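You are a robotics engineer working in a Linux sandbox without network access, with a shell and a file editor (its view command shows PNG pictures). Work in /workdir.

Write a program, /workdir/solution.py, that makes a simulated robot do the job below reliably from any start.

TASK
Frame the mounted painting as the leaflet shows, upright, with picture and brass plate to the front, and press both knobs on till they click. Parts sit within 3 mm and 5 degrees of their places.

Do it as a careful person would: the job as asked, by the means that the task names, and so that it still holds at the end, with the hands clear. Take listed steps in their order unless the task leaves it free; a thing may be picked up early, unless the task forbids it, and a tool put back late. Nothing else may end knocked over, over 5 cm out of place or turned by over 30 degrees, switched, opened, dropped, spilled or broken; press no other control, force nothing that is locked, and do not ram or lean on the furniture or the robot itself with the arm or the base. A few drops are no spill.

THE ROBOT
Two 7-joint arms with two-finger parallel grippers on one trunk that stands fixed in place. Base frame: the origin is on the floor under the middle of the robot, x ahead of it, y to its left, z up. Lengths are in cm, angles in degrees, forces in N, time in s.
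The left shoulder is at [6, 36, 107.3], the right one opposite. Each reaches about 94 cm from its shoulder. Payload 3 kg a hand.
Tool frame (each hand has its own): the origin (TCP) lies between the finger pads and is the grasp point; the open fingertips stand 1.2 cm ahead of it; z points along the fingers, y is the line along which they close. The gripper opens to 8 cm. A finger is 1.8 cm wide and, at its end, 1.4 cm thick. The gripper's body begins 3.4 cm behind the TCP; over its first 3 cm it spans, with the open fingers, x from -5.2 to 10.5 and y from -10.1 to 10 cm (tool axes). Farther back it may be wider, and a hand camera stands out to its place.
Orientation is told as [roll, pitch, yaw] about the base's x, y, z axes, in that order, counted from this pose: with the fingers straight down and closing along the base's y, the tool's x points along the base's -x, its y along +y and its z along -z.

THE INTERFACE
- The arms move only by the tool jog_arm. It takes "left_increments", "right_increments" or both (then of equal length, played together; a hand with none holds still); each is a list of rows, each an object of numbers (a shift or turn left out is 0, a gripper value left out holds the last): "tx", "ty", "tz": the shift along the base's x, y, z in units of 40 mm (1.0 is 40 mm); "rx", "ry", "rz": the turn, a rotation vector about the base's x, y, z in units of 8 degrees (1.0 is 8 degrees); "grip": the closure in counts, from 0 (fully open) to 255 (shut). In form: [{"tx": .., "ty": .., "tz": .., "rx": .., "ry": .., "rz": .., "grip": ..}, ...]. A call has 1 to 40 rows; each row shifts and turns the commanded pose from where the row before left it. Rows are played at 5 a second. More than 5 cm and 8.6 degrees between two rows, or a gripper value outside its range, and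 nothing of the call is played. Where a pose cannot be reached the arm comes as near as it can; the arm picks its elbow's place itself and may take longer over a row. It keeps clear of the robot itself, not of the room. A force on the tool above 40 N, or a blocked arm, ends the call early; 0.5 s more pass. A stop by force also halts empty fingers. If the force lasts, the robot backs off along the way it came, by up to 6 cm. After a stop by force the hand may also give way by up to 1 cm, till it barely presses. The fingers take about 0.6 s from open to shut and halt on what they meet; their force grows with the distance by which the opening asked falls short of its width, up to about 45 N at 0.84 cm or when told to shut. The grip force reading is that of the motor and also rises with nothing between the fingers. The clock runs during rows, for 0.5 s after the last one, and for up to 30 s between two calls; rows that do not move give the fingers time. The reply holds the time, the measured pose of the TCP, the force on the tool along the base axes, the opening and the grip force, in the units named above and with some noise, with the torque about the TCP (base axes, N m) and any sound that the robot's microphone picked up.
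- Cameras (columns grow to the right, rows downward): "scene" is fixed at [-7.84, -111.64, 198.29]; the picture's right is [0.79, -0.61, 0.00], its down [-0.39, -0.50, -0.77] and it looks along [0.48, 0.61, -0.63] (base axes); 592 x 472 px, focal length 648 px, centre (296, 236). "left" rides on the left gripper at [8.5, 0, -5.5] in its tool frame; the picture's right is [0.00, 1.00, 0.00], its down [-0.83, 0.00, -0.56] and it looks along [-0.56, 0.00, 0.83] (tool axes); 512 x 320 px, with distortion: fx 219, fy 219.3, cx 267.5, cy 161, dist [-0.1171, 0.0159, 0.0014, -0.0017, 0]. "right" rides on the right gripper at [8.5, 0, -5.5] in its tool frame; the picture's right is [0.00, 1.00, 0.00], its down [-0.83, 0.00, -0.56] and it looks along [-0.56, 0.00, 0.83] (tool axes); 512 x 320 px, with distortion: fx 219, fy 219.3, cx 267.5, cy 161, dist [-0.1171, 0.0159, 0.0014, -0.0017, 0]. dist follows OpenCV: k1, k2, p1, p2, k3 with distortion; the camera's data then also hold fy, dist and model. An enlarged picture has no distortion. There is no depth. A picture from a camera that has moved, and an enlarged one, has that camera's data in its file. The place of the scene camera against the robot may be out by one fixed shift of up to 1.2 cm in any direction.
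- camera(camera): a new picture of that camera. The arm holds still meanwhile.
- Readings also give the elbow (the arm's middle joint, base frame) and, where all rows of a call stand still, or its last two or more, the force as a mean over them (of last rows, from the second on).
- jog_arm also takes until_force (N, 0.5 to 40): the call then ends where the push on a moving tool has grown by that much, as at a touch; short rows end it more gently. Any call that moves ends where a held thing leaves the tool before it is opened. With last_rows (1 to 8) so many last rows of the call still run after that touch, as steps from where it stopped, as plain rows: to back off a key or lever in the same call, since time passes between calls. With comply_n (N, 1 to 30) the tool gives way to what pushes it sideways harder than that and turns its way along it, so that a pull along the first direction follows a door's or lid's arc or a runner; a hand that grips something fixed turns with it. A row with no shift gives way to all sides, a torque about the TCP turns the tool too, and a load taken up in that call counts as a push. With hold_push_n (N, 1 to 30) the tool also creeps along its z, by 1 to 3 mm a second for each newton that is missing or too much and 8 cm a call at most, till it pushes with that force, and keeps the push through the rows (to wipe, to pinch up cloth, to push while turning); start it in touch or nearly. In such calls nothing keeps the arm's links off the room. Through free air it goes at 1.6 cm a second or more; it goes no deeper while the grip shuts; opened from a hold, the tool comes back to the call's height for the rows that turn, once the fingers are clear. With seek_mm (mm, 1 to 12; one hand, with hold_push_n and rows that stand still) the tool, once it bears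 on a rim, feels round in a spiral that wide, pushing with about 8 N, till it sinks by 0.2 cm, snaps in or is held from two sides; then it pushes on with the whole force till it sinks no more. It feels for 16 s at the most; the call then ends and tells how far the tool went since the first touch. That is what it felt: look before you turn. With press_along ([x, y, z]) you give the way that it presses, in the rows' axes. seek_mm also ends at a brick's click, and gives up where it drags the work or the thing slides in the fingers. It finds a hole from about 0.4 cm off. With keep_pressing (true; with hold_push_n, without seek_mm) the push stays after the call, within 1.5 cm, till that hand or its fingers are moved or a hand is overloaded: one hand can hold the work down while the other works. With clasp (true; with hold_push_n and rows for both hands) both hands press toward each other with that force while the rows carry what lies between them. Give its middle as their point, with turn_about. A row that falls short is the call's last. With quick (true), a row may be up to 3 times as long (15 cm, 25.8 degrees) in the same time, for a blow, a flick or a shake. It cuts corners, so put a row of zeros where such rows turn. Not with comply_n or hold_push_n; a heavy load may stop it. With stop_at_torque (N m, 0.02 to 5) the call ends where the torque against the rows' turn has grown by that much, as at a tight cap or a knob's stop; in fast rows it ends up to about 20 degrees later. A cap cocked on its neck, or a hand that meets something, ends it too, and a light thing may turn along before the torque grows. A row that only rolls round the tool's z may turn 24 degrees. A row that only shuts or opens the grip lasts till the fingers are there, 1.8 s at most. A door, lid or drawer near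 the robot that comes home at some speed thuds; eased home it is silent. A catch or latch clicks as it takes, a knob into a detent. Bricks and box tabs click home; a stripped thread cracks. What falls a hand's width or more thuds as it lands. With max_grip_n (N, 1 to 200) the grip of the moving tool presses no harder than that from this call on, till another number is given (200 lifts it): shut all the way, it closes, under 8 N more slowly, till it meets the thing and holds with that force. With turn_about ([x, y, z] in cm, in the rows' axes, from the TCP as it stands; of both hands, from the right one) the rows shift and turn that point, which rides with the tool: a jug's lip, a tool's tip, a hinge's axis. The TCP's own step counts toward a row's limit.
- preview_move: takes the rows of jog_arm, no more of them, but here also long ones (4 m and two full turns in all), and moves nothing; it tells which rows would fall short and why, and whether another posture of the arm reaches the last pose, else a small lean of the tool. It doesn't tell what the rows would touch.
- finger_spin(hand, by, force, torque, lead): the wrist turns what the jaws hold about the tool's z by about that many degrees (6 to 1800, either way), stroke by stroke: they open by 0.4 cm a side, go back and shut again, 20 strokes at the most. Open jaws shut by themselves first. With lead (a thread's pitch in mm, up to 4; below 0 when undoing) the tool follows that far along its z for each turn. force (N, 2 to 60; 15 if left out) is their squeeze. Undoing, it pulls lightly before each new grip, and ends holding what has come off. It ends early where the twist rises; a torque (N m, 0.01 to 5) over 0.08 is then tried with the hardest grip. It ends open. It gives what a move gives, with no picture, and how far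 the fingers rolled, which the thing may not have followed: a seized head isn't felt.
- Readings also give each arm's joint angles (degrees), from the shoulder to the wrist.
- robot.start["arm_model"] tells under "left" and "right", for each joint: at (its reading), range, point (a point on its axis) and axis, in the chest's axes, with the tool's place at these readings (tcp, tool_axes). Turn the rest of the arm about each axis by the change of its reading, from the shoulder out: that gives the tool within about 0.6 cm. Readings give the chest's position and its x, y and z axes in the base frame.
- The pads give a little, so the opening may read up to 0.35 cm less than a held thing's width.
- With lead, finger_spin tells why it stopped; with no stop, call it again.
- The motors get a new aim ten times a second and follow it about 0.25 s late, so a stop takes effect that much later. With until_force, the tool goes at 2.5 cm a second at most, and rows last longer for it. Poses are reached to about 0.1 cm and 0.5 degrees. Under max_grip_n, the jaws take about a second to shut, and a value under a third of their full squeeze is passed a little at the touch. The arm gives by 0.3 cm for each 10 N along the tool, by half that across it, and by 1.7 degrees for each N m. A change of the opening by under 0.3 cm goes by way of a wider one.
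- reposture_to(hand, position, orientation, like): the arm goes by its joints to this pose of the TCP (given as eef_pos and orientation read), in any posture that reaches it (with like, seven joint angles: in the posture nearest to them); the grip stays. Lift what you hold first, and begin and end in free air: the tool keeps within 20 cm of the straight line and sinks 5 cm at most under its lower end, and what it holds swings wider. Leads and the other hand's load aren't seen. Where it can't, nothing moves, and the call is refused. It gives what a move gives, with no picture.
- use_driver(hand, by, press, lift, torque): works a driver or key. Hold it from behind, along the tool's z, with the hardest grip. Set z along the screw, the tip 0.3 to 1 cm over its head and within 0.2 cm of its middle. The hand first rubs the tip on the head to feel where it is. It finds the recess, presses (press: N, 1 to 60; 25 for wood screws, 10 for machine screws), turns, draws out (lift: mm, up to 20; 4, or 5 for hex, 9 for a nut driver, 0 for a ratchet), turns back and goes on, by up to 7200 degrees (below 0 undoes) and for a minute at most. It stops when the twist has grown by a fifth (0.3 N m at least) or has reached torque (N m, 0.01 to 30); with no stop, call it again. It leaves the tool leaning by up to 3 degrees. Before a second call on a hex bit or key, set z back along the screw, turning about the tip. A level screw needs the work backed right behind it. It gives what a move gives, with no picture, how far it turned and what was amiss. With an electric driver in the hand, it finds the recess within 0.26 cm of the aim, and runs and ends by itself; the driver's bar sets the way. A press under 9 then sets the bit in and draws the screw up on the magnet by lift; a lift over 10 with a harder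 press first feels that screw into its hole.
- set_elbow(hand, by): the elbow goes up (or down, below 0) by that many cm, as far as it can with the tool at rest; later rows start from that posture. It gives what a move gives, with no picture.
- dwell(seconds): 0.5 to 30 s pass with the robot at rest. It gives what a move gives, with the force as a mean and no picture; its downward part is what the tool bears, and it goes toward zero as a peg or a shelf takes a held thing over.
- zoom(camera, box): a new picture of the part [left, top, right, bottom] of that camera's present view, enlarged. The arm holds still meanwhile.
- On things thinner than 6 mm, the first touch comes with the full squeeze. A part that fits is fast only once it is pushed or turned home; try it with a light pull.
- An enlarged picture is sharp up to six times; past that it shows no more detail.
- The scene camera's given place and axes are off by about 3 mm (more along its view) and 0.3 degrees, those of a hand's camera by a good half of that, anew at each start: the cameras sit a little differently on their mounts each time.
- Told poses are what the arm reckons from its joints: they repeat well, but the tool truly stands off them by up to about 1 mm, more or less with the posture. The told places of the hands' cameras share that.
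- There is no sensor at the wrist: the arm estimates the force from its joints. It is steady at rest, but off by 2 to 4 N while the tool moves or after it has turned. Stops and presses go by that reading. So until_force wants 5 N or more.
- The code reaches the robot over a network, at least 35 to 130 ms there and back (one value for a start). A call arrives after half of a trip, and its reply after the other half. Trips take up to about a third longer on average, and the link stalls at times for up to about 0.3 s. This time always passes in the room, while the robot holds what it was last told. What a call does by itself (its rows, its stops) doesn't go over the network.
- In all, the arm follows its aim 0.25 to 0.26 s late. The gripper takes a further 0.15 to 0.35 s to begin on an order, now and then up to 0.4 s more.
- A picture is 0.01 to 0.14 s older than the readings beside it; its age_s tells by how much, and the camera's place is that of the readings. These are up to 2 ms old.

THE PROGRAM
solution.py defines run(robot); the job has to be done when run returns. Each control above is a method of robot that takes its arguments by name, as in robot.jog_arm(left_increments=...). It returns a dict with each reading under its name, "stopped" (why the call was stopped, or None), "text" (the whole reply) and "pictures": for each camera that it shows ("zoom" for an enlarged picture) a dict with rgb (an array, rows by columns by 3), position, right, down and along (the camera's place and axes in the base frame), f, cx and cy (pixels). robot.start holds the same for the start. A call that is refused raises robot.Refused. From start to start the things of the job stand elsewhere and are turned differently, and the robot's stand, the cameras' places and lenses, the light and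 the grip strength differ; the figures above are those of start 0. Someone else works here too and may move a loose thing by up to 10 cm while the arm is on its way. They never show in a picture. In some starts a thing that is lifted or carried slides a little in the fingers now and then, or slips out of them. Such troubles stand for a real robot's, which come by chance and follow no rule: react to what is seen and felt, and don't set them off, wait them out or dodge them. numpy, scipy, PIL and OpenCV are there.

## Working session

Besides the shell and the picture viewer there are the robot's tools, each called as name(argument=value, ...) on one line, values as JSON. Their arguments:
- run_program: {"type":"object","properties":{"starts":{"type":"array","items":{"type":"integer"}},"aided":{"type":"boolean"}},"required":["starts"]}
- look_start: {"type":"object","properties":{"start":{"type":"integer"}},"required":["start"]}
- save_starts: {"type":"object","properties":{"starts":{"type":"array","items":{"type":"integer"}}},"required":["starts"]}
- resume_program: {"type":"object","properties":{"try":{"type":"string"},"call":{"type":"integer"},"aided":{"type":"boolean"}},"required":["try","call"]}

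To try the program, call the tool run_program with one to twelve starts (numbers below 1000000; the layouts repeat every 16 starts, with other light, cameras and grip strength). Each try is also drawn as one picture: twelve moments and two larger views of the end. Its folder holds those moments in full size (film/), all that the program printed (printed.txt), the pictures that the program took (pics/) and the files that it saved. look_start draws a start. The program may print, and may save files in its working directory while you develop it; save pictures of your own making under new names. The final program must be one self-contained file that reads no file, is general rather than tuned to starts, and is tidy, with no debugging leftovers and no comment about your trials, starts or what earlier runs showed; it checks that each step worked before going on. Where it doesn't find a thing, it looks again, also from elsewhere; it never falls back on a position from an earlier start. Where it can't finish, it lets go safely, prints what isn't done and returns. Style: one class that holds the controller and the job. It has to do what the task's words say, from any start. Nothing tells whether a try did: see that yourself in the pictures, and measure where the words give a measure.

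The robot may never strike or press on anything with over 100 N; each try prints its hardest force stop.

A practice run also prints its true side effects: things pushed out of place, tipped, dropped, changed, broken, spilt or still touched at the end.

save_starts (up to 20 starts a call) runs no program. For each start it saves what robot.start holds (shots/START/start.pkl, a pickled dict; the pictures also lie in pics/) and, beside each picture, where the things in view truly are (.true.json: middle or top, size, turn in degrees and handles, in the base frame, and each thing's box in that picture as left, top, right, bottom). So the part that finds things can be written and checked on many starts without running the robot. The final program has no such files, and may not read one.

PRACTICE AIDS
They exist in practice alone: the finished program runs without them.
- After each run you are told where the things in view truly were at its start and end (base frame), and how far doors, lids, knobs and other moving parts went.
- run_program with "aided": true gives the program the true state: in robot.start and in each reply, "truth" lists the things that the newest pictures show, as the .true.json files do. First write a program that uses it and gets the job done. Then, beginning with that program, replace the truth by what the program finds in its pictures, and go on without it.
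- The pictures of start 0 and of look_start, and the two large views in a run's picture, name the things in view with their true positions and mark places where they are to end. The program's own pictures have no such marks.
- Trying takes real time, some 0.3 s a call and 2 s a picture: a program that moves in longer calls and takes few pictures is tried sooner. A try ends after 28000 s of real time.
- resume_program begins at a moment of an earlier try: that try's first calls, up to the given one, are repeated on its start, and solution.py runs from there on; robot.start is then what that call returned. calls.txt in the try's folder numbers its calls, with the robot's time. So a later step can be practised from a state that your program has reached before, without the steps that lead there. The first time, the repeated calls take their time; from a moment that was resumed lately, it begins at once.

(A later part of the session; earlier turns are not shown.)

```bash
            count = int(max(np.linalg.norm(offset) / step, np.linalg.norm(spin) / min(3 * step, 7))) + 1
            values = np.r_[offset / 4, spin / 8] / count
            rows += [dict(zip(("tx", "ty", "tz", "rx", "ry", "rz"), values.tolist()))] * count
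            here = pose
        rows += [{"tx": 0.0}] * hold
        for first in range(0, len(rows), 40):
            reply = self.send("jog_arm", **{f"{hand}_increments": rows[first:first + 40]}, **options)
            if reply["stopped"]:
                break
        self.check_loads()
        return reply

    def nudge(self, hand, offset, **options):
        return self.glide(hand, shift(np.array(offset, float)) @ self.tool(hand), **options)

    def set_opening(self, hand, width):
        if width == 0 or abs(width - self.opening(hand)) > 0.3:
            self.send("jog_arm", **{f"{hand}_increments": [{"grip": int(round(255 * (1 - min(width, 8) / 8)))}]})

    def settle(self, hand, goal, tip, tolerance=0.035):
        """Moves the tool to the goal, and works off the joints' play at a point in the tool's axes."""
        self.glide(hand, goal, step=1.0, hold=1)
        if distance(self.tool(hand), goal)[1] > 0.45:
            self.glide(hand, goal, hold=1)
        for _ in range(6):
            miss = (apply(goal, tip) - apply(self.tool(hand), tip)) * [1, 1, 0]
            if np.abs(miss).max() < tolerance:
                break
            self.nudge(hand, 0.7 * miss, hold=1)

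    def rest(self, hand):
        if self.load(hand) is None and distance(self.tool(hand), REST[hand])[0] > 2:
            self.travel(hand, solve_postures(self.chain[hand], REST[hand][None], [np.r_[EASY_POSTURE[:6], 0]])[0][0])

    # ------------------------------------------------------------ looking

    def look_at(self, hand, points, toward, reach, spread=20.0, subject=(), stay=False):
        """Brings a hand's camera where it sees the points from about the given direction."""
        centre, toward = points.mean(0), unit(np.array(toward, float))
        across = unit(np.cross(toward, X if abs(toward[0]) < 0.7 else Z))
        blocking = boxes_of([p for p in self.but(subject) if p.kind != "pane"]) + self.whole_arm(OTHER[hand])
        poses, penalty = [], []
        for off, around in [(0, 0)] + list(itertools.product((spread / 2, spread), range(0, 360, 60))):
            way = apply(turn(toward, around) @ turn(across, off), toward)
            for scale in (1.0, 1.25):
                eye = shift(centre + way * reach * scale)
                sideways = unit(np.cross(way, np.cross(across, way)))
                eye[:3, :3] = np.c_[sideways, np.cross(-way, sideways), -way]
                unseen = hidden(eye[:3, 3], points, blocking).mean()
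                for roll in range(0, 360, 30):
                    camera = eye @ turn(Z, roll) @ turn(X, -11)
                    local = apply(inverse(camera), points)
                    spot = local[:, :2] / np.maximum(local[:, 2:], 0.1)
                    outside = ((np.abs(spot[:, 0]) > 1.1) | (spot[:, 1] < -0.72) | (spot[:, 1] > 0.25)).mean()
                    poses.append(camera @ inverse(CAMERA))
                    penalty.append(off / spread + 3 * (scale - 1) + 6 * unseen + 4 * outside)
        found = self.plans(hand, np.array(poses)[:, None], self.hand_boxes(hand, 8), self.obstacles(hand),
                           penalty, margin=2.0, most=150)
        if not found:
            raise RuntimeError(f"the {hand} camera finds no place to look from")
        self.travel(hand, found[0].angles[0])
        self.set_opening(hand, 8)

    def photo(self, hand, points=None, border=1.0):
        """An enlarged picture of the points, or of all that the hand's camera sees."""
        lens = self.lens[hand]
        size = np.array(lens["rgb"].shape[1::-1], float)
        low, high = np.zeros(2), size
        if points is not None:
            local = apply(inverse(self.tool(hand) @ CAMERA), points)
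            local[:, 2] = np.maximum(local[:, 2], 0.6 * np.linalg.norm(local[:, :2], axis=1))
            matrix = np.array([[lens["f"], 0, lens["cx"]], [0, lens["f"], lens["cy"]], [0, 0, 1]])
            pixels = cv2.projectPoints(local, np.zeros(3), np.zeros(3), matrix, np.array(lens["dist"], float))[0][:, 0]
            pad = border * lens["f"] / local[:, 2:]
            low, high = np.clip((pixels - pad).min(0), 0, size), np.clip((pixels + pad).max(0), 0, size)
            half = np.maximum((high - low) / 2, size / 12)
            middle = np.clip((low + high) / 2, half, size - half)
            low, high = middle - half, middle + half
        reply = self.send("zoom", camera=hand, box=np.r_[low, high].round().astype(int).tolist())
        robot = moved(self.tool(hand), finger_boxes(self.opening(hand)) + PALM[:2]) + self.whole_arm(OTHER[hand])
        return make_view(hand, reply["pictures"]["zoom"], robot, self.camera_error[hand], self.focal_scale[hand])

    def measure(self, views, bodies, camera_slack=(0, 0, 0), **options):
        return fit(views, bodies, self.but([part for body in bodies for part in body[0]]), camera_slack, **options)

    def group_of(self, part):
        """The parts that stand or lie together with this one."""
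        return self.frame if part is self.plinth else [part] + ([part.block] if part.block else [])

    def refind(self, part, views, reach=1.5):
        """Updates where a part on the table is; raises if the pictures don't show it near there."""
        group = self.group_of(part)
        spot = shift(middle_of(part))
        swing = 0 if part.kind == "knob" else 9
        search(views, group, self.but(group), plane_motions(spot, reach, 0.25, swing, 1.5), 0.15)
        share, count = self.measure(views, [(group, shift(middle_of(part)), ON_TABLE)])[0][0]
        if share < 0.45 or count < 12:
            raise RuntimeError(f"the {part.kind} is not where it was")

    def calibrate(self):
        """Finds how the hands' cameras really sit, from pictures of the plinth from several sides."""
        views, points = [], corners_of(boxes_of([self.plinth]))
        for hand in HANDS:
            self.rest(OTHER[hand])
            for toward, reach in (((-0.7, 0, 1), 22), ((0.1, 0.8 * SIDE[hand], 1), 26), ((0.25, 0, 1), 34)):
                self.look_at(hand, points, toward, reach, 12, [self.plinth])
                views.append(self.photo(hand, points))
        slack = np.array([0.5, 0.5, 0.2, 0.03, 0.03, 2])
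        matches, changes = self.measure(views, [([self.plinth], self.plinth.pose, slack)], (0.3, 0.25, 0.003),
                                        reaches=(16, 12, 9, 6, 4, 3, 2.5, 2.5))
        if matches[0][0] < 0.6:
            raise RuntimeError("the pictures of the plinth don't agree")
        for hand, change in changes.items():
            self.camera_error[hand] = self.camera_error[hand] @ small_motion(change)
            self.focal_scale[hand] *= 1 + change[6]

    def inspect_load(self, part, views, wide=True):
        """Measures how a held part sits between the fingers, and where the frame stands if it shows."""
        tool = self.tool(part.holder)
        if wide:
            pads = tool @ turn(X, 90)
            search(views, [part], self.but([part]), plane_motions(pads, 1.8, 0.3, 21, 1.0), 0.2)
        match = self.measure(views, [([part], tool, BETWEEN_PADS)])[0][0]
        part.in_hand = inverse(tool) @ part.pose
        return match

    # ------------------------------------------------------------ taking and giving

    def close_on(self, hand, part, grasp):
        """Shuts the fingers on a part and tells whether they hold something of its width."""
        self.set_opening(hand, 0)
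        width = grasp_width(part.kind, grasp)
        return max(0.3 * width, width - 0.45) < self.opening(hand) < width + 0.25

    def take_hold(self, hand, part, grasp):
        """Notes that the hand holds the part, which the flat pads have squared and centred."""
        actual = inverse(part.pose) @ self.tool(hand)
        axis = np.round(grasp[:3, 1]) if part.kind != "knob" else actual[:3, 1]
        actual[:3, :3] = Rotation.align_vectors([axis], [actual[:3, 1]])[0].as_matrix() @ actual[:3, :3]
        actual[:3, 3] -= axis * (axis @ (actual[:3, 3] - grasp[:3, 3]))
        part.holder, part.in_hand = hand, inverse(actual)
        before, part.pose = part.pose, self.tool(hand) @ part.in_hand
        if part.block:
            part.block.pose, part.block = part.pose @ inverse(before) @ part.block.pose, None

    def pick(self, part, choices):
        """Takes a part from the table. choices: for each hand, its grasps with their penalties."""
        is_sheet = part.kind in GROOVE_X
        back, lift = (4.5, 4.0) if is_sheet else (6.5, 5.0)
        found = []
        for hand, grasps in choices.items():
            grasps = [(grasp, twist, penalty + abs(twist) / 10) for grasp, penalty in grasps
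                      for twist in ((0, 8, -8, 15, -15, 22, -22) if is_sheet else (0,))
                      if abs((part.pose @ grasp)[2, 1]) < 0.2 and (part.pose @ grasp)[2, 2] < 0.05]
            for width in {round(grasp_width(part.kind, g[0]), 1) for g in grasps}:
                alike = [g for g in grasps if round(grasp_width(part.kind, g[0]), 1) == width]
                tools = [self.twisted(part.pose @ grasp, twist) for grasp, twist, _ in alike]
                routes = [[shift(0, 0, lift) @ t, t, t @ shift(0, 0, -back / 2), t @ shift(0, 0, -back)] for t in tools]
                for spare in (3.0,) if is_sheet else (2.0, 1.0):
                    obstacles = self.obstacles(hand, [part] if is_sheet else [], other_arm=False)
                    for plan in self.plans(hand, routes, self.hand_boxes(hand, width + spare), obstacles,
                                           [g[2] + 0.8 * (spare < 2) for g in alike])[:1]:
                        found.append((plan.cost, plan, alike[plan.index], width + spare))
        if not found:
            raise RuntimeError(f"no hand can get at the {part.kind}")
        _, plan, (grasp, twist, _), opening = min(found, key=lambda entry: entry[0])
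        hand = plan.hand
        self.rest(OTHER[hand])
        self.set_opening(hand, opening)
        self.travel(hand, plan.angles[-1])
        self.refind(part, [self.photo(hand, corners_of(boxes_of(self.group_of(part))), 2.5)])
        goal = self.twisted(part.pose @ grasp, twist)
        self.glide(hand, goal @ shift(0, 0, -3.2))
        if self.glide(hand, goal, step=0.5, until_force=9)["stopped"]:
            self.glide(hand, goal @ shift(0, 0, -back))
            raise RuntimeError(f"the fingers met something on their way to the {part.kind}")
        if not self.close_on(hand, part, grasp):
            self.set_opening(hand, opening)
            self.glide(hand, goal @ shift(0, 0, -back))
            raise RuntimeError(f"the fingers missed the {part.kind}")
        self.take_hold(hand, part, grasp)
        self.nudge(hand, Z * lift, step=1.0)

    @staticmethod
    def twisted(tool, degrees):
        """The tool pose turned about the upright through its grasp point."""
        return shift(tool[:3, 3]) @ turn(Z, degrees) @ shift(-tool[:3, 3]) @ tool

    def let_go(self, hand, spare=1.6, back=5.0):
        part = self.load(hand)
        if part:
            part.holder = None
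        self.set_opening(hand, self.opening(hand) + spare)
        self.glide(hand, self.tool(hand) @ shift(0, 0, -back))

    def hand_over(self, part, grasps):
        """Passes a held part to the other hand, which takes it with one of the grasps."""
        giver, taker = part.holder, OTHER[part.holder]
        is_post = part.kind == "post"
        middle = SHAPES[part.kind].boxes[0][0][:3, 3]
        for _ in range(3):
            self.meet(part, grasps, middle, is_post)
            before = part.in_hand
            facing = self.tool(giver)[:3, 1]
            facing = facing * np.sign(facing @ (self.chain[taker].points[0] - middle_of(part)))
            points = corners_of(boxes_of([part]))
            self.look_at(taker, points, facing + 0.6 * Z + 0.3 * SIDE[taker] * Y, 28, 35, [part])
            share, count = self.inspect_load(part, [self.photo(taker, points, 3.0)])
            if share > 0.4 and count > 20:
                break
            part.in_hand = before
        else:
            raise RuntimeError(f"the {part.kind} can't be made out in the {giver} hand")
        opening = grasp_width(part.kind, grasps[0][0]) + 2.5
        found = self.taking_plans(part, [part.pose], grasps, opening, self.whole_arm(giver))
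        if not found:
            self.rest(taker)
            self.meet(part, grasps, middle, is_post)
            found = self.taking_plans(part, [part.pose], grasps, opening, self.whole_arm(giver))
        if not found:
            raise RuntimeError(f"the {taker} hand can't get at the {part.kind}")
        grasp = grasps[found[0].index][0]
        self.set_opening(taker, opening)
        self.travel(taker, found[0].angles[-1])
        self.inspect_load(part, [self.photo(taker, corners_of(boxes_of([part])), 1.5)], wide=False)
        goal = part.pose @ grasp
        self.glide(taker, goal @ shift(0, 0, -3.0))
        blocked = self.glide(taker, goal, step=0.5, until_force=9)["stopped"]
        if blocked or not self.close_on(taker, part, grasp):
            self.set_opening(taker, opening)
            self.glide(taker, goal @ shift(0, 0, -6))
            raise RuntimeError(f"the {taker} hand missed the {part.kind}")
        self.take_hold(taker, part, grasp)
        self.let_go(giver, 2.5)

    def taking_plans(self, part, poses, grasps, opening, extra=(), penalty=0.0):
        taker = OTHER[part.holder]
        routes = [[pose @ grasp @ shift(0, 0, -back) for back in (0, 3, 6.5)] for pose in poses for grasp, _ in grasps]
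        penalty = (np.reshape(penalty, (-1, 1)) + [grasp[1] for grasp in grasps]).ravel()
        obstacles = self.obstacles(taker, [part], other_arm=False) + list(extra)
        return self.plans(taker, routes, self.hand_boxes(taker, opening), obstacles, penalty, most=200)

    def meet(self, part, grasps, middle, is_post):
        """Holds a part out over the table so that the other hand can take it."""
        giver, taker = part.holder, OTHER[part.holder]
        opening = grasp_width(part.kind, grasps[0][0]) + 2.5
        for count in (400, 1200):
            poses, penalty = [], []
            for _ in range(count):
                x, y, z = self.random.uniform((62, -16, 88), (76, 16, 114))
                lean, pitch, yaw = self.random.uniform((-10, -25, -40), (85, 25, 40))
                spin = 90 * self.random.integers(4) if is_post else 0
                poses.append(placed(x, y, z, yaw) @ turn(X, -lean * SIDE[taker]) @ turn(Y, pitch)
                             @ turn(Z, spin) @ shift(-middle))
                penalty.append((z - 88) / 30 + max(0, 68 - x) / 8)
            tools = np.array(poses) @ inverse(part.in_hand)
            obstacles = self.obstacles(giver, other_arm=False)
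            giving = self.plans(giver, np.stack([tools @ shift(0, 0, -5), tools], 1), self.hand_boxes(giver),
                                obstacles, penalty, margin=2.0, most=count // 2)[:60]
            taking = self.taking_plans(part, [poses[plan.index] for plan in giving], grasps, opening,
                                       penalty=[plan.cost for plan in giving]) if giving else []
            for take in taking:
                give = giving[take.index // len(grasps)]
                arms = self.whole_arm(giver, give.angles[0], 5) + self.whole_arm(giver, give.angles[1])
                if clearance(*arm_boxes(self.chain[taker], take.angles, self.hand_boxes(taker, opening)), arms).min() > 1.2:
                    self.rest(taker)
                    self.travel(giver, give.angles[-1])
                    return
        raise RuntimeError(f"the hands find no way to pass the {part.kind}")

    # ------------------------------------------------------------ making room

    def free_grasps(self, part):
        grasps = side_grasps(part.kind) if part.kind == "post" else seating_grasps(part.kind)
        return dict.fromkeys(HANDS, grasps)

    def park(self, part, keep_clear):
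        """Lays a part down on a free patch of the table, outside the given boxes."""
        if part.holder is None:
            home = part.pose
            self.pick(part, self.free_grasps(part))
        else:
            home = self.lying_pose(part)
        hand, centre = part.holder, (home @ SHAPES[part.kind].boxes[0][0])[:3, 3] * [1, 1, 0]
        spots = list(itertools.product(np.arange(58, 84, 2.0), np.arange(-64, 38, 2.0), (0, 20, -20, 45, -45, 90, -90)))
        poses = np.array([placed(x, y, 0, yaw) for x, y, yaw in spots]) @ shift(-centre) @ home
        corners = corners_of(SHAPES[part.kind].boxes) @ poses[:, :3, :3].transpose(0, 2, 1) + poses[:, None, :3, 3]
        inside = ((corners[..., :2] > self.table_low[:2] + 2.5) & (corners[..., :2] < self.table_high[:2] - 2.5)).all((1, 2))
        room = box_clearance(poses, SHAPES[part.kind].boxes, boxes_of(self.but([part])) + keep_clear)
        good = np.nonzero(inside & (room > 1.5))[0]
        spots = np.array(spots)[good]
        penalty = np.linalg.norm(spots[:, :2] - centre[:2], axis=1) / 25 + np.abs(spots[:, 2]) / 120
        penalty += np.maximum(4 - room[good], 0) / 2
        tools = poses[good] @ inverse(part.in_hand)
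        found = self.plans(hand, np.stack([tools, shift(0, 0, 5) @ tools], 1),
                           self.hand_boxes(hand, self.opening(hand) + 1.6, loaded=False),
                           self.obstacles(hand) + keep_clear, penalty)
        if not found:
            raise RuntimeError(f"there is no room for the {part.kind}")
        self.travel(hand, found[0].angles[-1])
        self.glide(hand, shift(0, 0, 1.5) @ found[0].route[0])
        self.nudge(hand, -1.7 * Z, step=0.3, until_force=6)
        self.let_go(hand, back=6.5)
        part.pose = poses[good[found[0].index]]
        self.refind(part, [self.photo(hand, corners_of(boxes_of([part])), 2.5)])

    def workplace(self):
        """Where the plinth is to stand: in reach of both hands and clear of the sheets."""
        height = self.plinth.pose[2, 3]
        places = [placed(x, y, height) for x in (62, 63, 64, 65) for y in range(-16, 2)]
        stands = boxes_of(self.all_of("block", "leaflet", *GROOVE_X))
        room = [box_clearance([between(self.plinth.pose, place, s) for s in np.linspace(0.3, 1, 8)],
                              SHAPES["plinth"].boxes, stands).min() for place in places]
        cost = [abs(p[0, 3] - 64) * 0.3 + abs(p[1, 3] + 6) * 0.3 + 2 * max(0, 2 - r) for p, r in zip(places, room)]
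        return places[int(np.argmin(cost))]

    def place_plinth(self):
        """Clears the way, and slides the plinth under two fingertips to where both hands reach it."""
        plinth, place = self.plinth, self.workplace()
        way = [b for s in np.linspace(0, 1, 9) for b in moved(between(plinth.pose, place, s), SHAPES["plinth"].boxes)]
        frame = moved(place, [box((-5, -11, -2), (5, 11, 23))])
        for part in self.all_of("rail", "knob", "post"):
            near_frame = box_clearance([part.pose], SHAPES[part.kind].boxes, frame)[0] < (0.5 if part.kind == "post" else 3)
            if part.holder or near_frame or box_clearance([part.pose], SHAPES[part.kind].boxes, way)[0] < 0.8:
                self.park(part, way + frame)
        if distance(plinth.pose, place)[0] < 1.5 and distance(plinth.pose, place)[1] < 4:
            return
        presses = [shift(x, 0, 1.2 + 0.016 * lean) @ turn(Y, -lean) @ turn(Z, yaw) @ DOWN
                   for x in (0, -1.5) for lean in (0, 12, 24) for yaw in (0, 180)]
        routes = [[shift(0, 0, 6) @ place @ press] + [between(plinth.pose, place, s) @ press for s in (1, 0.66, 0.33, 0)]
                  + [shift(0, 0, 7) @ plinth.pose @ press] for press in presses]
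        found = [plan for hand in HANDS for plan in self.plans(
            hand, routes, self.hand_boxes(hand, 8), self.obstacles(hand, [plinth], other_arm=False),
            [abs(press[0, 3]) / 3 + abs(press[0, 2]) for press in presses])]
        if not found:
            raise RuntimeError("no hand can get at the plinth")
        plan = min(found, key=lambda plan: plan.cost)
        hand, press = plan.hand, presses[plan.index]
        self.rest(OTHER[hand])
        self.set_opening(hand, 8)
        self.travel(hand, plan.angles[-1])
        self.refind(plinth, [self.photo(hand)])
        self.glide(hand, shift(0, 0, 1) @ plinth.pose @ press)
        self.nudge(hand, -1.5 * Z, step=0.25, until_force=6)
        self.nudge(hand, (0, 0, 0), hold=4, hold_push_n=12)
        touch = inverse(plinth.pose) @ self.tool(hand)
        self.glide(hand, *[between(plinth.pose, place, s) @ touch for s in (0.33, 0.66, 1)], step=0.7, hold_push_n=12)
        plinth.pose = self.tool(hand) @ inverse(touch)
        plinth.pose = placed(*plinth.pose[:2, 3], place[2, 3], yaw_of(plinth.pose))
        self.nudge(hand, 7 * Z)
        self.refind(plinth, [self.photo(hand)], 2.5)

    # ------------------------------------------------------------ putting together

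    def seats(self, part):
        """The places still open for a part, as poses in the plinth's axes."""
        if part.kind in GROOVE_X:
            return [shift(GROOVE_X[part.kind], 0, 0)]
        if part.kind == "rail":
            return [placed(0, 0, POST_HEIGHT, yaw) for yaw in (0, 180)]
        taken = [other.seat[1, 3] for other in self.all_of(part.kind) if other.seat is not None]
        sides = [y for y in (SOCKET_Y, -SOCKET_Y) if y not in taken]
        if part.kind == "post":
            return [placed(0, y, 0, 180 * (y > 0)) for y in sides]
        return [placed(0, y, POST_HEIGHT + RAIL_HEIGHT, yaw) for y in sides for yaw in range(0, 360, 30)]

    @staticmethod
    def stroke(part, grasp):
        """Heights over its seat at which a part begins to go in, and at which the hand lets it go."""
        if part.kind not in GROOVE_X:
            return {"post": TENON, "rail": DOWEL, "knob": DOWEL - RAIL_HEIGHT}[part.kind], 0.0
        fingertips = corners_of(moved(grasp, finger_boxes(1.5)))[:, 2].min()
        return POST_HEIGHT, max(0.0, SHEET_HEIGHT + 0.35 - fingertips)

    def seating_plans(self, part, hand, grasps):
        """How a hand that holds the part with one of the grasps could put it in its place."""
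        options, routes = [], []
        for (grasp, penalty), seat in itertools.product(grasps, self.seats(part)):
            entry, release = self.stroke(part, grasp)
            tool = seat @ grasp
            if abs(tool[0, 1]) > 0.96 and tool[2, 2] < -0.85 and release < 4.0:
                options.append((grasp, seat, penalty))
                heights = (release, (release + entry) / 2, entry + 3)
                routes.append([self.plinth.pose @ shift(0, 0, height) @ tool for height in heights])
        carried = self.hand_boxes(hand, grasp_width(part.kind, grasps[0][0]) + 1.2, loaded=False)
        found = self.plans(hand, routes, carried, self.obstacles(hand, [part], other_arm=False),
                           [option[2] for option in options], margin=0.05)
        for plan in found:
            plan.grasp, plan.seat, _ = options[plan.index]
        return found

    def fetch(self, part):
        """Gets a part into a hand that can seat it, and returns that hand's plan."""
        proper = {hand: [(plan.grasp, plan.cost) for plan in self.seating_plans(part, hand, seating_grasps(part.kind))]
                  for hand in HANDS}
        if part.holder is None:
            self.pick(part, {hand: proper[hand] + [(grasp, penalty + (4 if proper[OTHER[hand]] else 9))
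                                                   for grasp, penalty in side_grasps(part.kind)] for hand in HANDS})
        for _ in range(3):
            found = self.seating_plans(part, part.holder, [(inverse(part.in_hand), 0.0)])
            if found:
                return found[0]
            self.hand_over(part, proper[OTHER[part.holder]] or side_grasps(part.kind))
        raise RuntimeError(f"no hand can bring the {part.kind} to its place")

    def sight(self, part, seat, entry, wide):
        """Measures a part that hangs over its place together with the frame, with both cameras."""
        hand, frame = part.holder, self.frame
        width = {"post": 3.5, "knob": 2.5}.get(part.kind, 8.5)
        above = {"post": 16 if wide else 7, "rail": 2, "knob": 3}.get(part.kind, 16 if wide else 6)
        place = self.plinth.pose @ shift(seat[:3, 3] + Z * (entry if part.kind != "post" else 0))
        points = apply(place, corners_of([box((-1.6, -width, -4), (1.6, width, above + 2))]))
        views = [self.photo(OTHER[hand], points)]
        if wide:
            self.inspect_load(part, views)
        views.append(self.photo(hand, apply(place, corners_of([box((-3, -width, -2), (3, width, 4))]))))
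        tool = self.tool(hand)
        standing = np.array([0.2, 0.2, 0.05, 0.1, 0.1, 1])
        matches = self.measure(views, [([part], tool, BETWEEN_PADS), (frame, self.plinth.pose, standing)], ARM_SLACK)[0]
        part.in_hand = inverse(tool) @ part.pose
        if matches[1][0] < 0.4:
            raise RuntimeError("the frame is not where it was")
        if matches[0][0] < 0.3:
            raise RuntimeError(f"the {part.kind} can't be made out in the {hand} hand")

    def install(self, part):
        """Fetches a part, lines it up over its place and lowers it home."""
        plan = self.fetch(part)
        hand, helper, seat = plan.hand, OTHER[plan.hand], plan.seat
        entry, _ = self.stroke(part, plan.grasp)
        self.rest(helper)
        self.travel(hand, plan.angles[-1])
        place = self.plinth.pose @ shift(seat[:3, 3] + Z * entry)
        width = 7 if part.kind not in ("post", "knob") else 2
        self.look_at(helper, apply(place, corners_of([box((-1, -width, -2), (1, width, 7))])),
                     apply(placed(0, 0, 0, yaw_of(self.plinth.pose)), (-1, 0.2 * SIDE[helper], 0.6)), 26, 16, [part] + self.frame)
        foot = np.array([0, 0, -TENON if part.kind == "post" else 0.0])

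        def hover(height):
            goal = self.plinth.pose @ shift(0, 0, entry + height) @ seat @ inverse(part.in_hand)
            self.settle(hand, goal, apply(part.in_hand, foot))

        def height():
            return apply(inverse(self.plinth.pose @ seat), apply(part.pose, foot))[2] - foot[2]

        self.sight(part, seat, entry, wide=True)
        for attempt in range(5):
            hover(0.5)
            self.sight(part, seat, entry, wide=False)
            hover(0.2)
            self.nudge(hand, -(height() - entry + 0.6) * Z, step=0.1, until_force=6)
            if height() < entry - 0.4:
                break
            self.nudge(hand, 0.5 * Z)
        else:
            raise RuntimeError(f"the {part.kind} won't go in")
        release = self.stroke(part, inverse(part.in_hand))[1]
        if part.kind in GROOVE_X:
            self.nudge(hand, -(height() - release) * Z, step=0.5, until_force=8)
        else:
            self.nudge(hand, -(height() + 0.9) * Z, step=0.15, until_force=22)
        self.let_go(hand, 1.2)
        part.seat, part.pose = seat, self.plinth.pose @ seat
        self.measure([self.photo(helper, corners_of(boxes_of(self.frame)))], [(self.frame, self.plinth.pose, ON_TABLE)])

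    def run(self):
        self.survey()
        self.place_plinth()
        self.calibrate()
        for kind in ("post", "board", "painting", "mount", "pane", "rail", "knob"):
            for part in sorted(self.all_of(kind), key=lambda part: -part.pose[1, 3]):
                self.install(part)
        for hand in HANDS:
            self.rest(hand)

    def survey_views(self):
        views = []
        self.unknown = [box((53, -90, 70), (130, 50, 99)), box((95, -90, 70), (130, 50, 110))]
        for hand, eye, target in SURVEY:
            toward = np.array(eye, float) - target
            self.look_at(hand, np.array([target], float), toward, np.linalg.norm(toward), 8)
            views.append(self.photo(hand))
            if eye == [entry[1] for entry in SURVEY if entry[0] == hand][-1]:
                self.rest(hand)
        self.unknown = []
        return views


SURVEY = [("left", (64, 4, 120), (74, 2, 75)), ("left", (50, 26, 118), (76, 14, 75)),
          ("right", (52, -12, 118), (76, -16, 75)), ("right", (68, -32, 120), (76, -34, 75)),
          ("right", (48, -54, 118), (76, -44, 75))]


def run(robot):
    Framer(robot).run()
E
cat > dbg.py <<'E'


import pickle, time, traceback, warnings
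warnings.filterwarnings('ignore')
np.set_printoptions(precision=2, suppress=True, linewidth=200)
TN={'frame plinth':'plinth','grooved post':'post','clear pane':'pane','window mount':'mount','mounted painting':'painting','backing board':'board','top rail':'rail','brass knob':'knob','slotted block':'block','framing leaflet':'leaflet'}
class Dbg(Framer):
    n=0; nm=0; truth=None
    def log(s,*a): print(f"[{s.n} {s.reading['time']:.0f}s]",*a,flush=True)
    def send(s,control,**a):
        try: r=Framer.send(s,control,**a)
        except s.robot.Refused as e:
            s.log('REFUSED',control,e); raise
        s.n+=1
        ex=[l for l in r['text'].split('\n') if not l.startswith(('left_','right_','time','chest','left joints','right joints','stops so far'))]
        if control in('jog_arm','reposture_to','dwell'):
            h=a.get('hand') or ('left' if 'left_increments' in a else 'right')
            if ex or 'until_force' in a or 'hold_push_n' in a: s.log('   ',control[:3],h,{k:v for k,v in a.items() if k in('until_force','hold_push_n')},r[h+'_eef_pos'],'F',r[h+'_force'],'w',r[h+'_grip_width'],[e[:110] for e in ex])
            if control=='reposture_to' and np.abs(s.angles(h)-a['like']).max()>6: s.log('POSTURE off',s.angles(h),np.array(a['like']))
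        if control=='zoom' and 'truth' in r:
            s.truth=s.truth or {}
            for t in r['truth']: s.truth[(TN.get(t['name']),)+tuple(t['centre'])]=(s.n,t)
            s.last_truth=r['truth']
        return r
    def measure(s,views,bodies,camera_slack=(0,0,0),**o):
        pre=pickle.dumps(([SimpleNamespace(**{k:v for k,v in vars(w).items() if k!='lab'}) for w in views],bodies,s.but([p for b in bodies for p in b[0]]),camera_slack,o))
        old=[b[0][0].pose for b in bodies]
        res=Framer.measure(s,views,bodies,camera_slack,**o); s.nm+=1
        name=f'm{s.n:04d}_{s.nm:03d}_{bodies[0][0][0].kind}'
        open(name+'.pkl','wb').write(pre)
        allp=s.parts; ims=[]
        for w in views:
            im=w.rgb[:,:,::-1].copy()
            for k,b in enumerate(bodies):
                P,_,_=edge_points(w,b[0],s.but(b[0]),12.)
                for u in project(w,P): cv2.circle(im,(int(u[0]*8),int(u[1]*8)),6,[(255,0,255),(255,255,0),(0,255,255),(255,0,0)][k%4],-1,cv2.LINE_AA,3)
            ims.append(im)
        cv2.imwrite(name+'.jpg',np.hstack(ims) if len(ims)<4 else np.vstack([np.hstack((ims+[ims[0]*0]*2)[i:i+3]) for i in range(0,len(ims),3)]),[1,92])
        s.log('  fit',name,[(b[0][0].kind,round(float(m[0]),2),m[1],np.r_[difference(o_,b[0][0].pose)]) for b,m,o_ in zip(bodies[:3],res[0],old)],{k:np.r_[v[:3],np.degrees(v[3:6]),v[6]*100] for k,v in res[1].items()} if camera_slack[0]>0.1 else '')
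        return res
    def take_hold(s,hand,part,grasp):
        Framer.take_hold(s,hand,part,grasp); g=inverse(part.in_hand)
        s.log('hold',hand,part.kind,'at',g[:3,3],'z',g[:3,2],'w',s.opening(hand),'tool',s.tool(hand)[:3,3],'q',s.angles(hand).round())
    def settle(s,hand,goal,tip,**k):
        n=s.n; Framer.settle(s,hand,goal,tip,**k)
        s.log('  settled',s.n-n,'miss',apply(s.tool(hand),tip)-apply(goal,tip),difference(goal,s.tool(hand))[1])
    def save(s,tag):
        pickle.dump({k:v for k,v in vars(s).items() if k not in('robot','reading')},open(f'state_{tag}.pkl','wb')); s.log('STATE',tag,'cpu',round(time.process_time()))
    def install(s,part):
        s.save(f'{s.n}'); s.log('=== install',part.kind); Framer.install(s,part)
    def park(s,part,k):
        s.log('=== park',part.kind,middle_of(part)); Framer.park(s,part,k); s.log('parked',middle_of(part))
    def survey(s):
        views=s.survey_views()
        pickle.dump(([SimpleNamespace(**{k:v for k,v in vars(w).items() if k!='lab'}) for w in views],s.truth),open(f'survey_{s.n}.pkl','wb'))
        for (kind,*c),(n,t) in s.truth.items():
            if kind is None: continue
            P=placed(*c,t['yaw']+90)
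            P=P@{'plinth':shift(0,0,1.2),'post':turn(Y,90)@turn(Z,180)@shift(0,0,-9.2),'rail':shift(0,0,-.7),'knob':shift(0,0,-1.1),'block':shift(0,0,-1.3),'leaflet':shift(-7,0,-13.3)@turn(Y,25)}.get(kind,shift(0,0,-8.9))
            s.parts.append(new_part(kind,P))
        for p in s.all_of(*GROOVE_X):
            p.block=min(s.all_of('block'),key=lambda b:np.linalg.norm(b.pose[:2,3]-p.pose[:2,3]))
        s.log([(p.kind,middle_of(p)) for p in s.parts])
def run(robot):
    d=Dbg(robot)
    try: d.run()
    except Exception: d.log(traceback.format_exc())
E
cat > build.sh <<'E'
cd /workdir/dev; cat geo.py ctl.py $1 $2 > ../solution.py; python3 -m py_compile ../solution.py
E
sh build.sh dbg.py; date
```

```text
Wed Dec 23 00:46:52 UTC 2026
```

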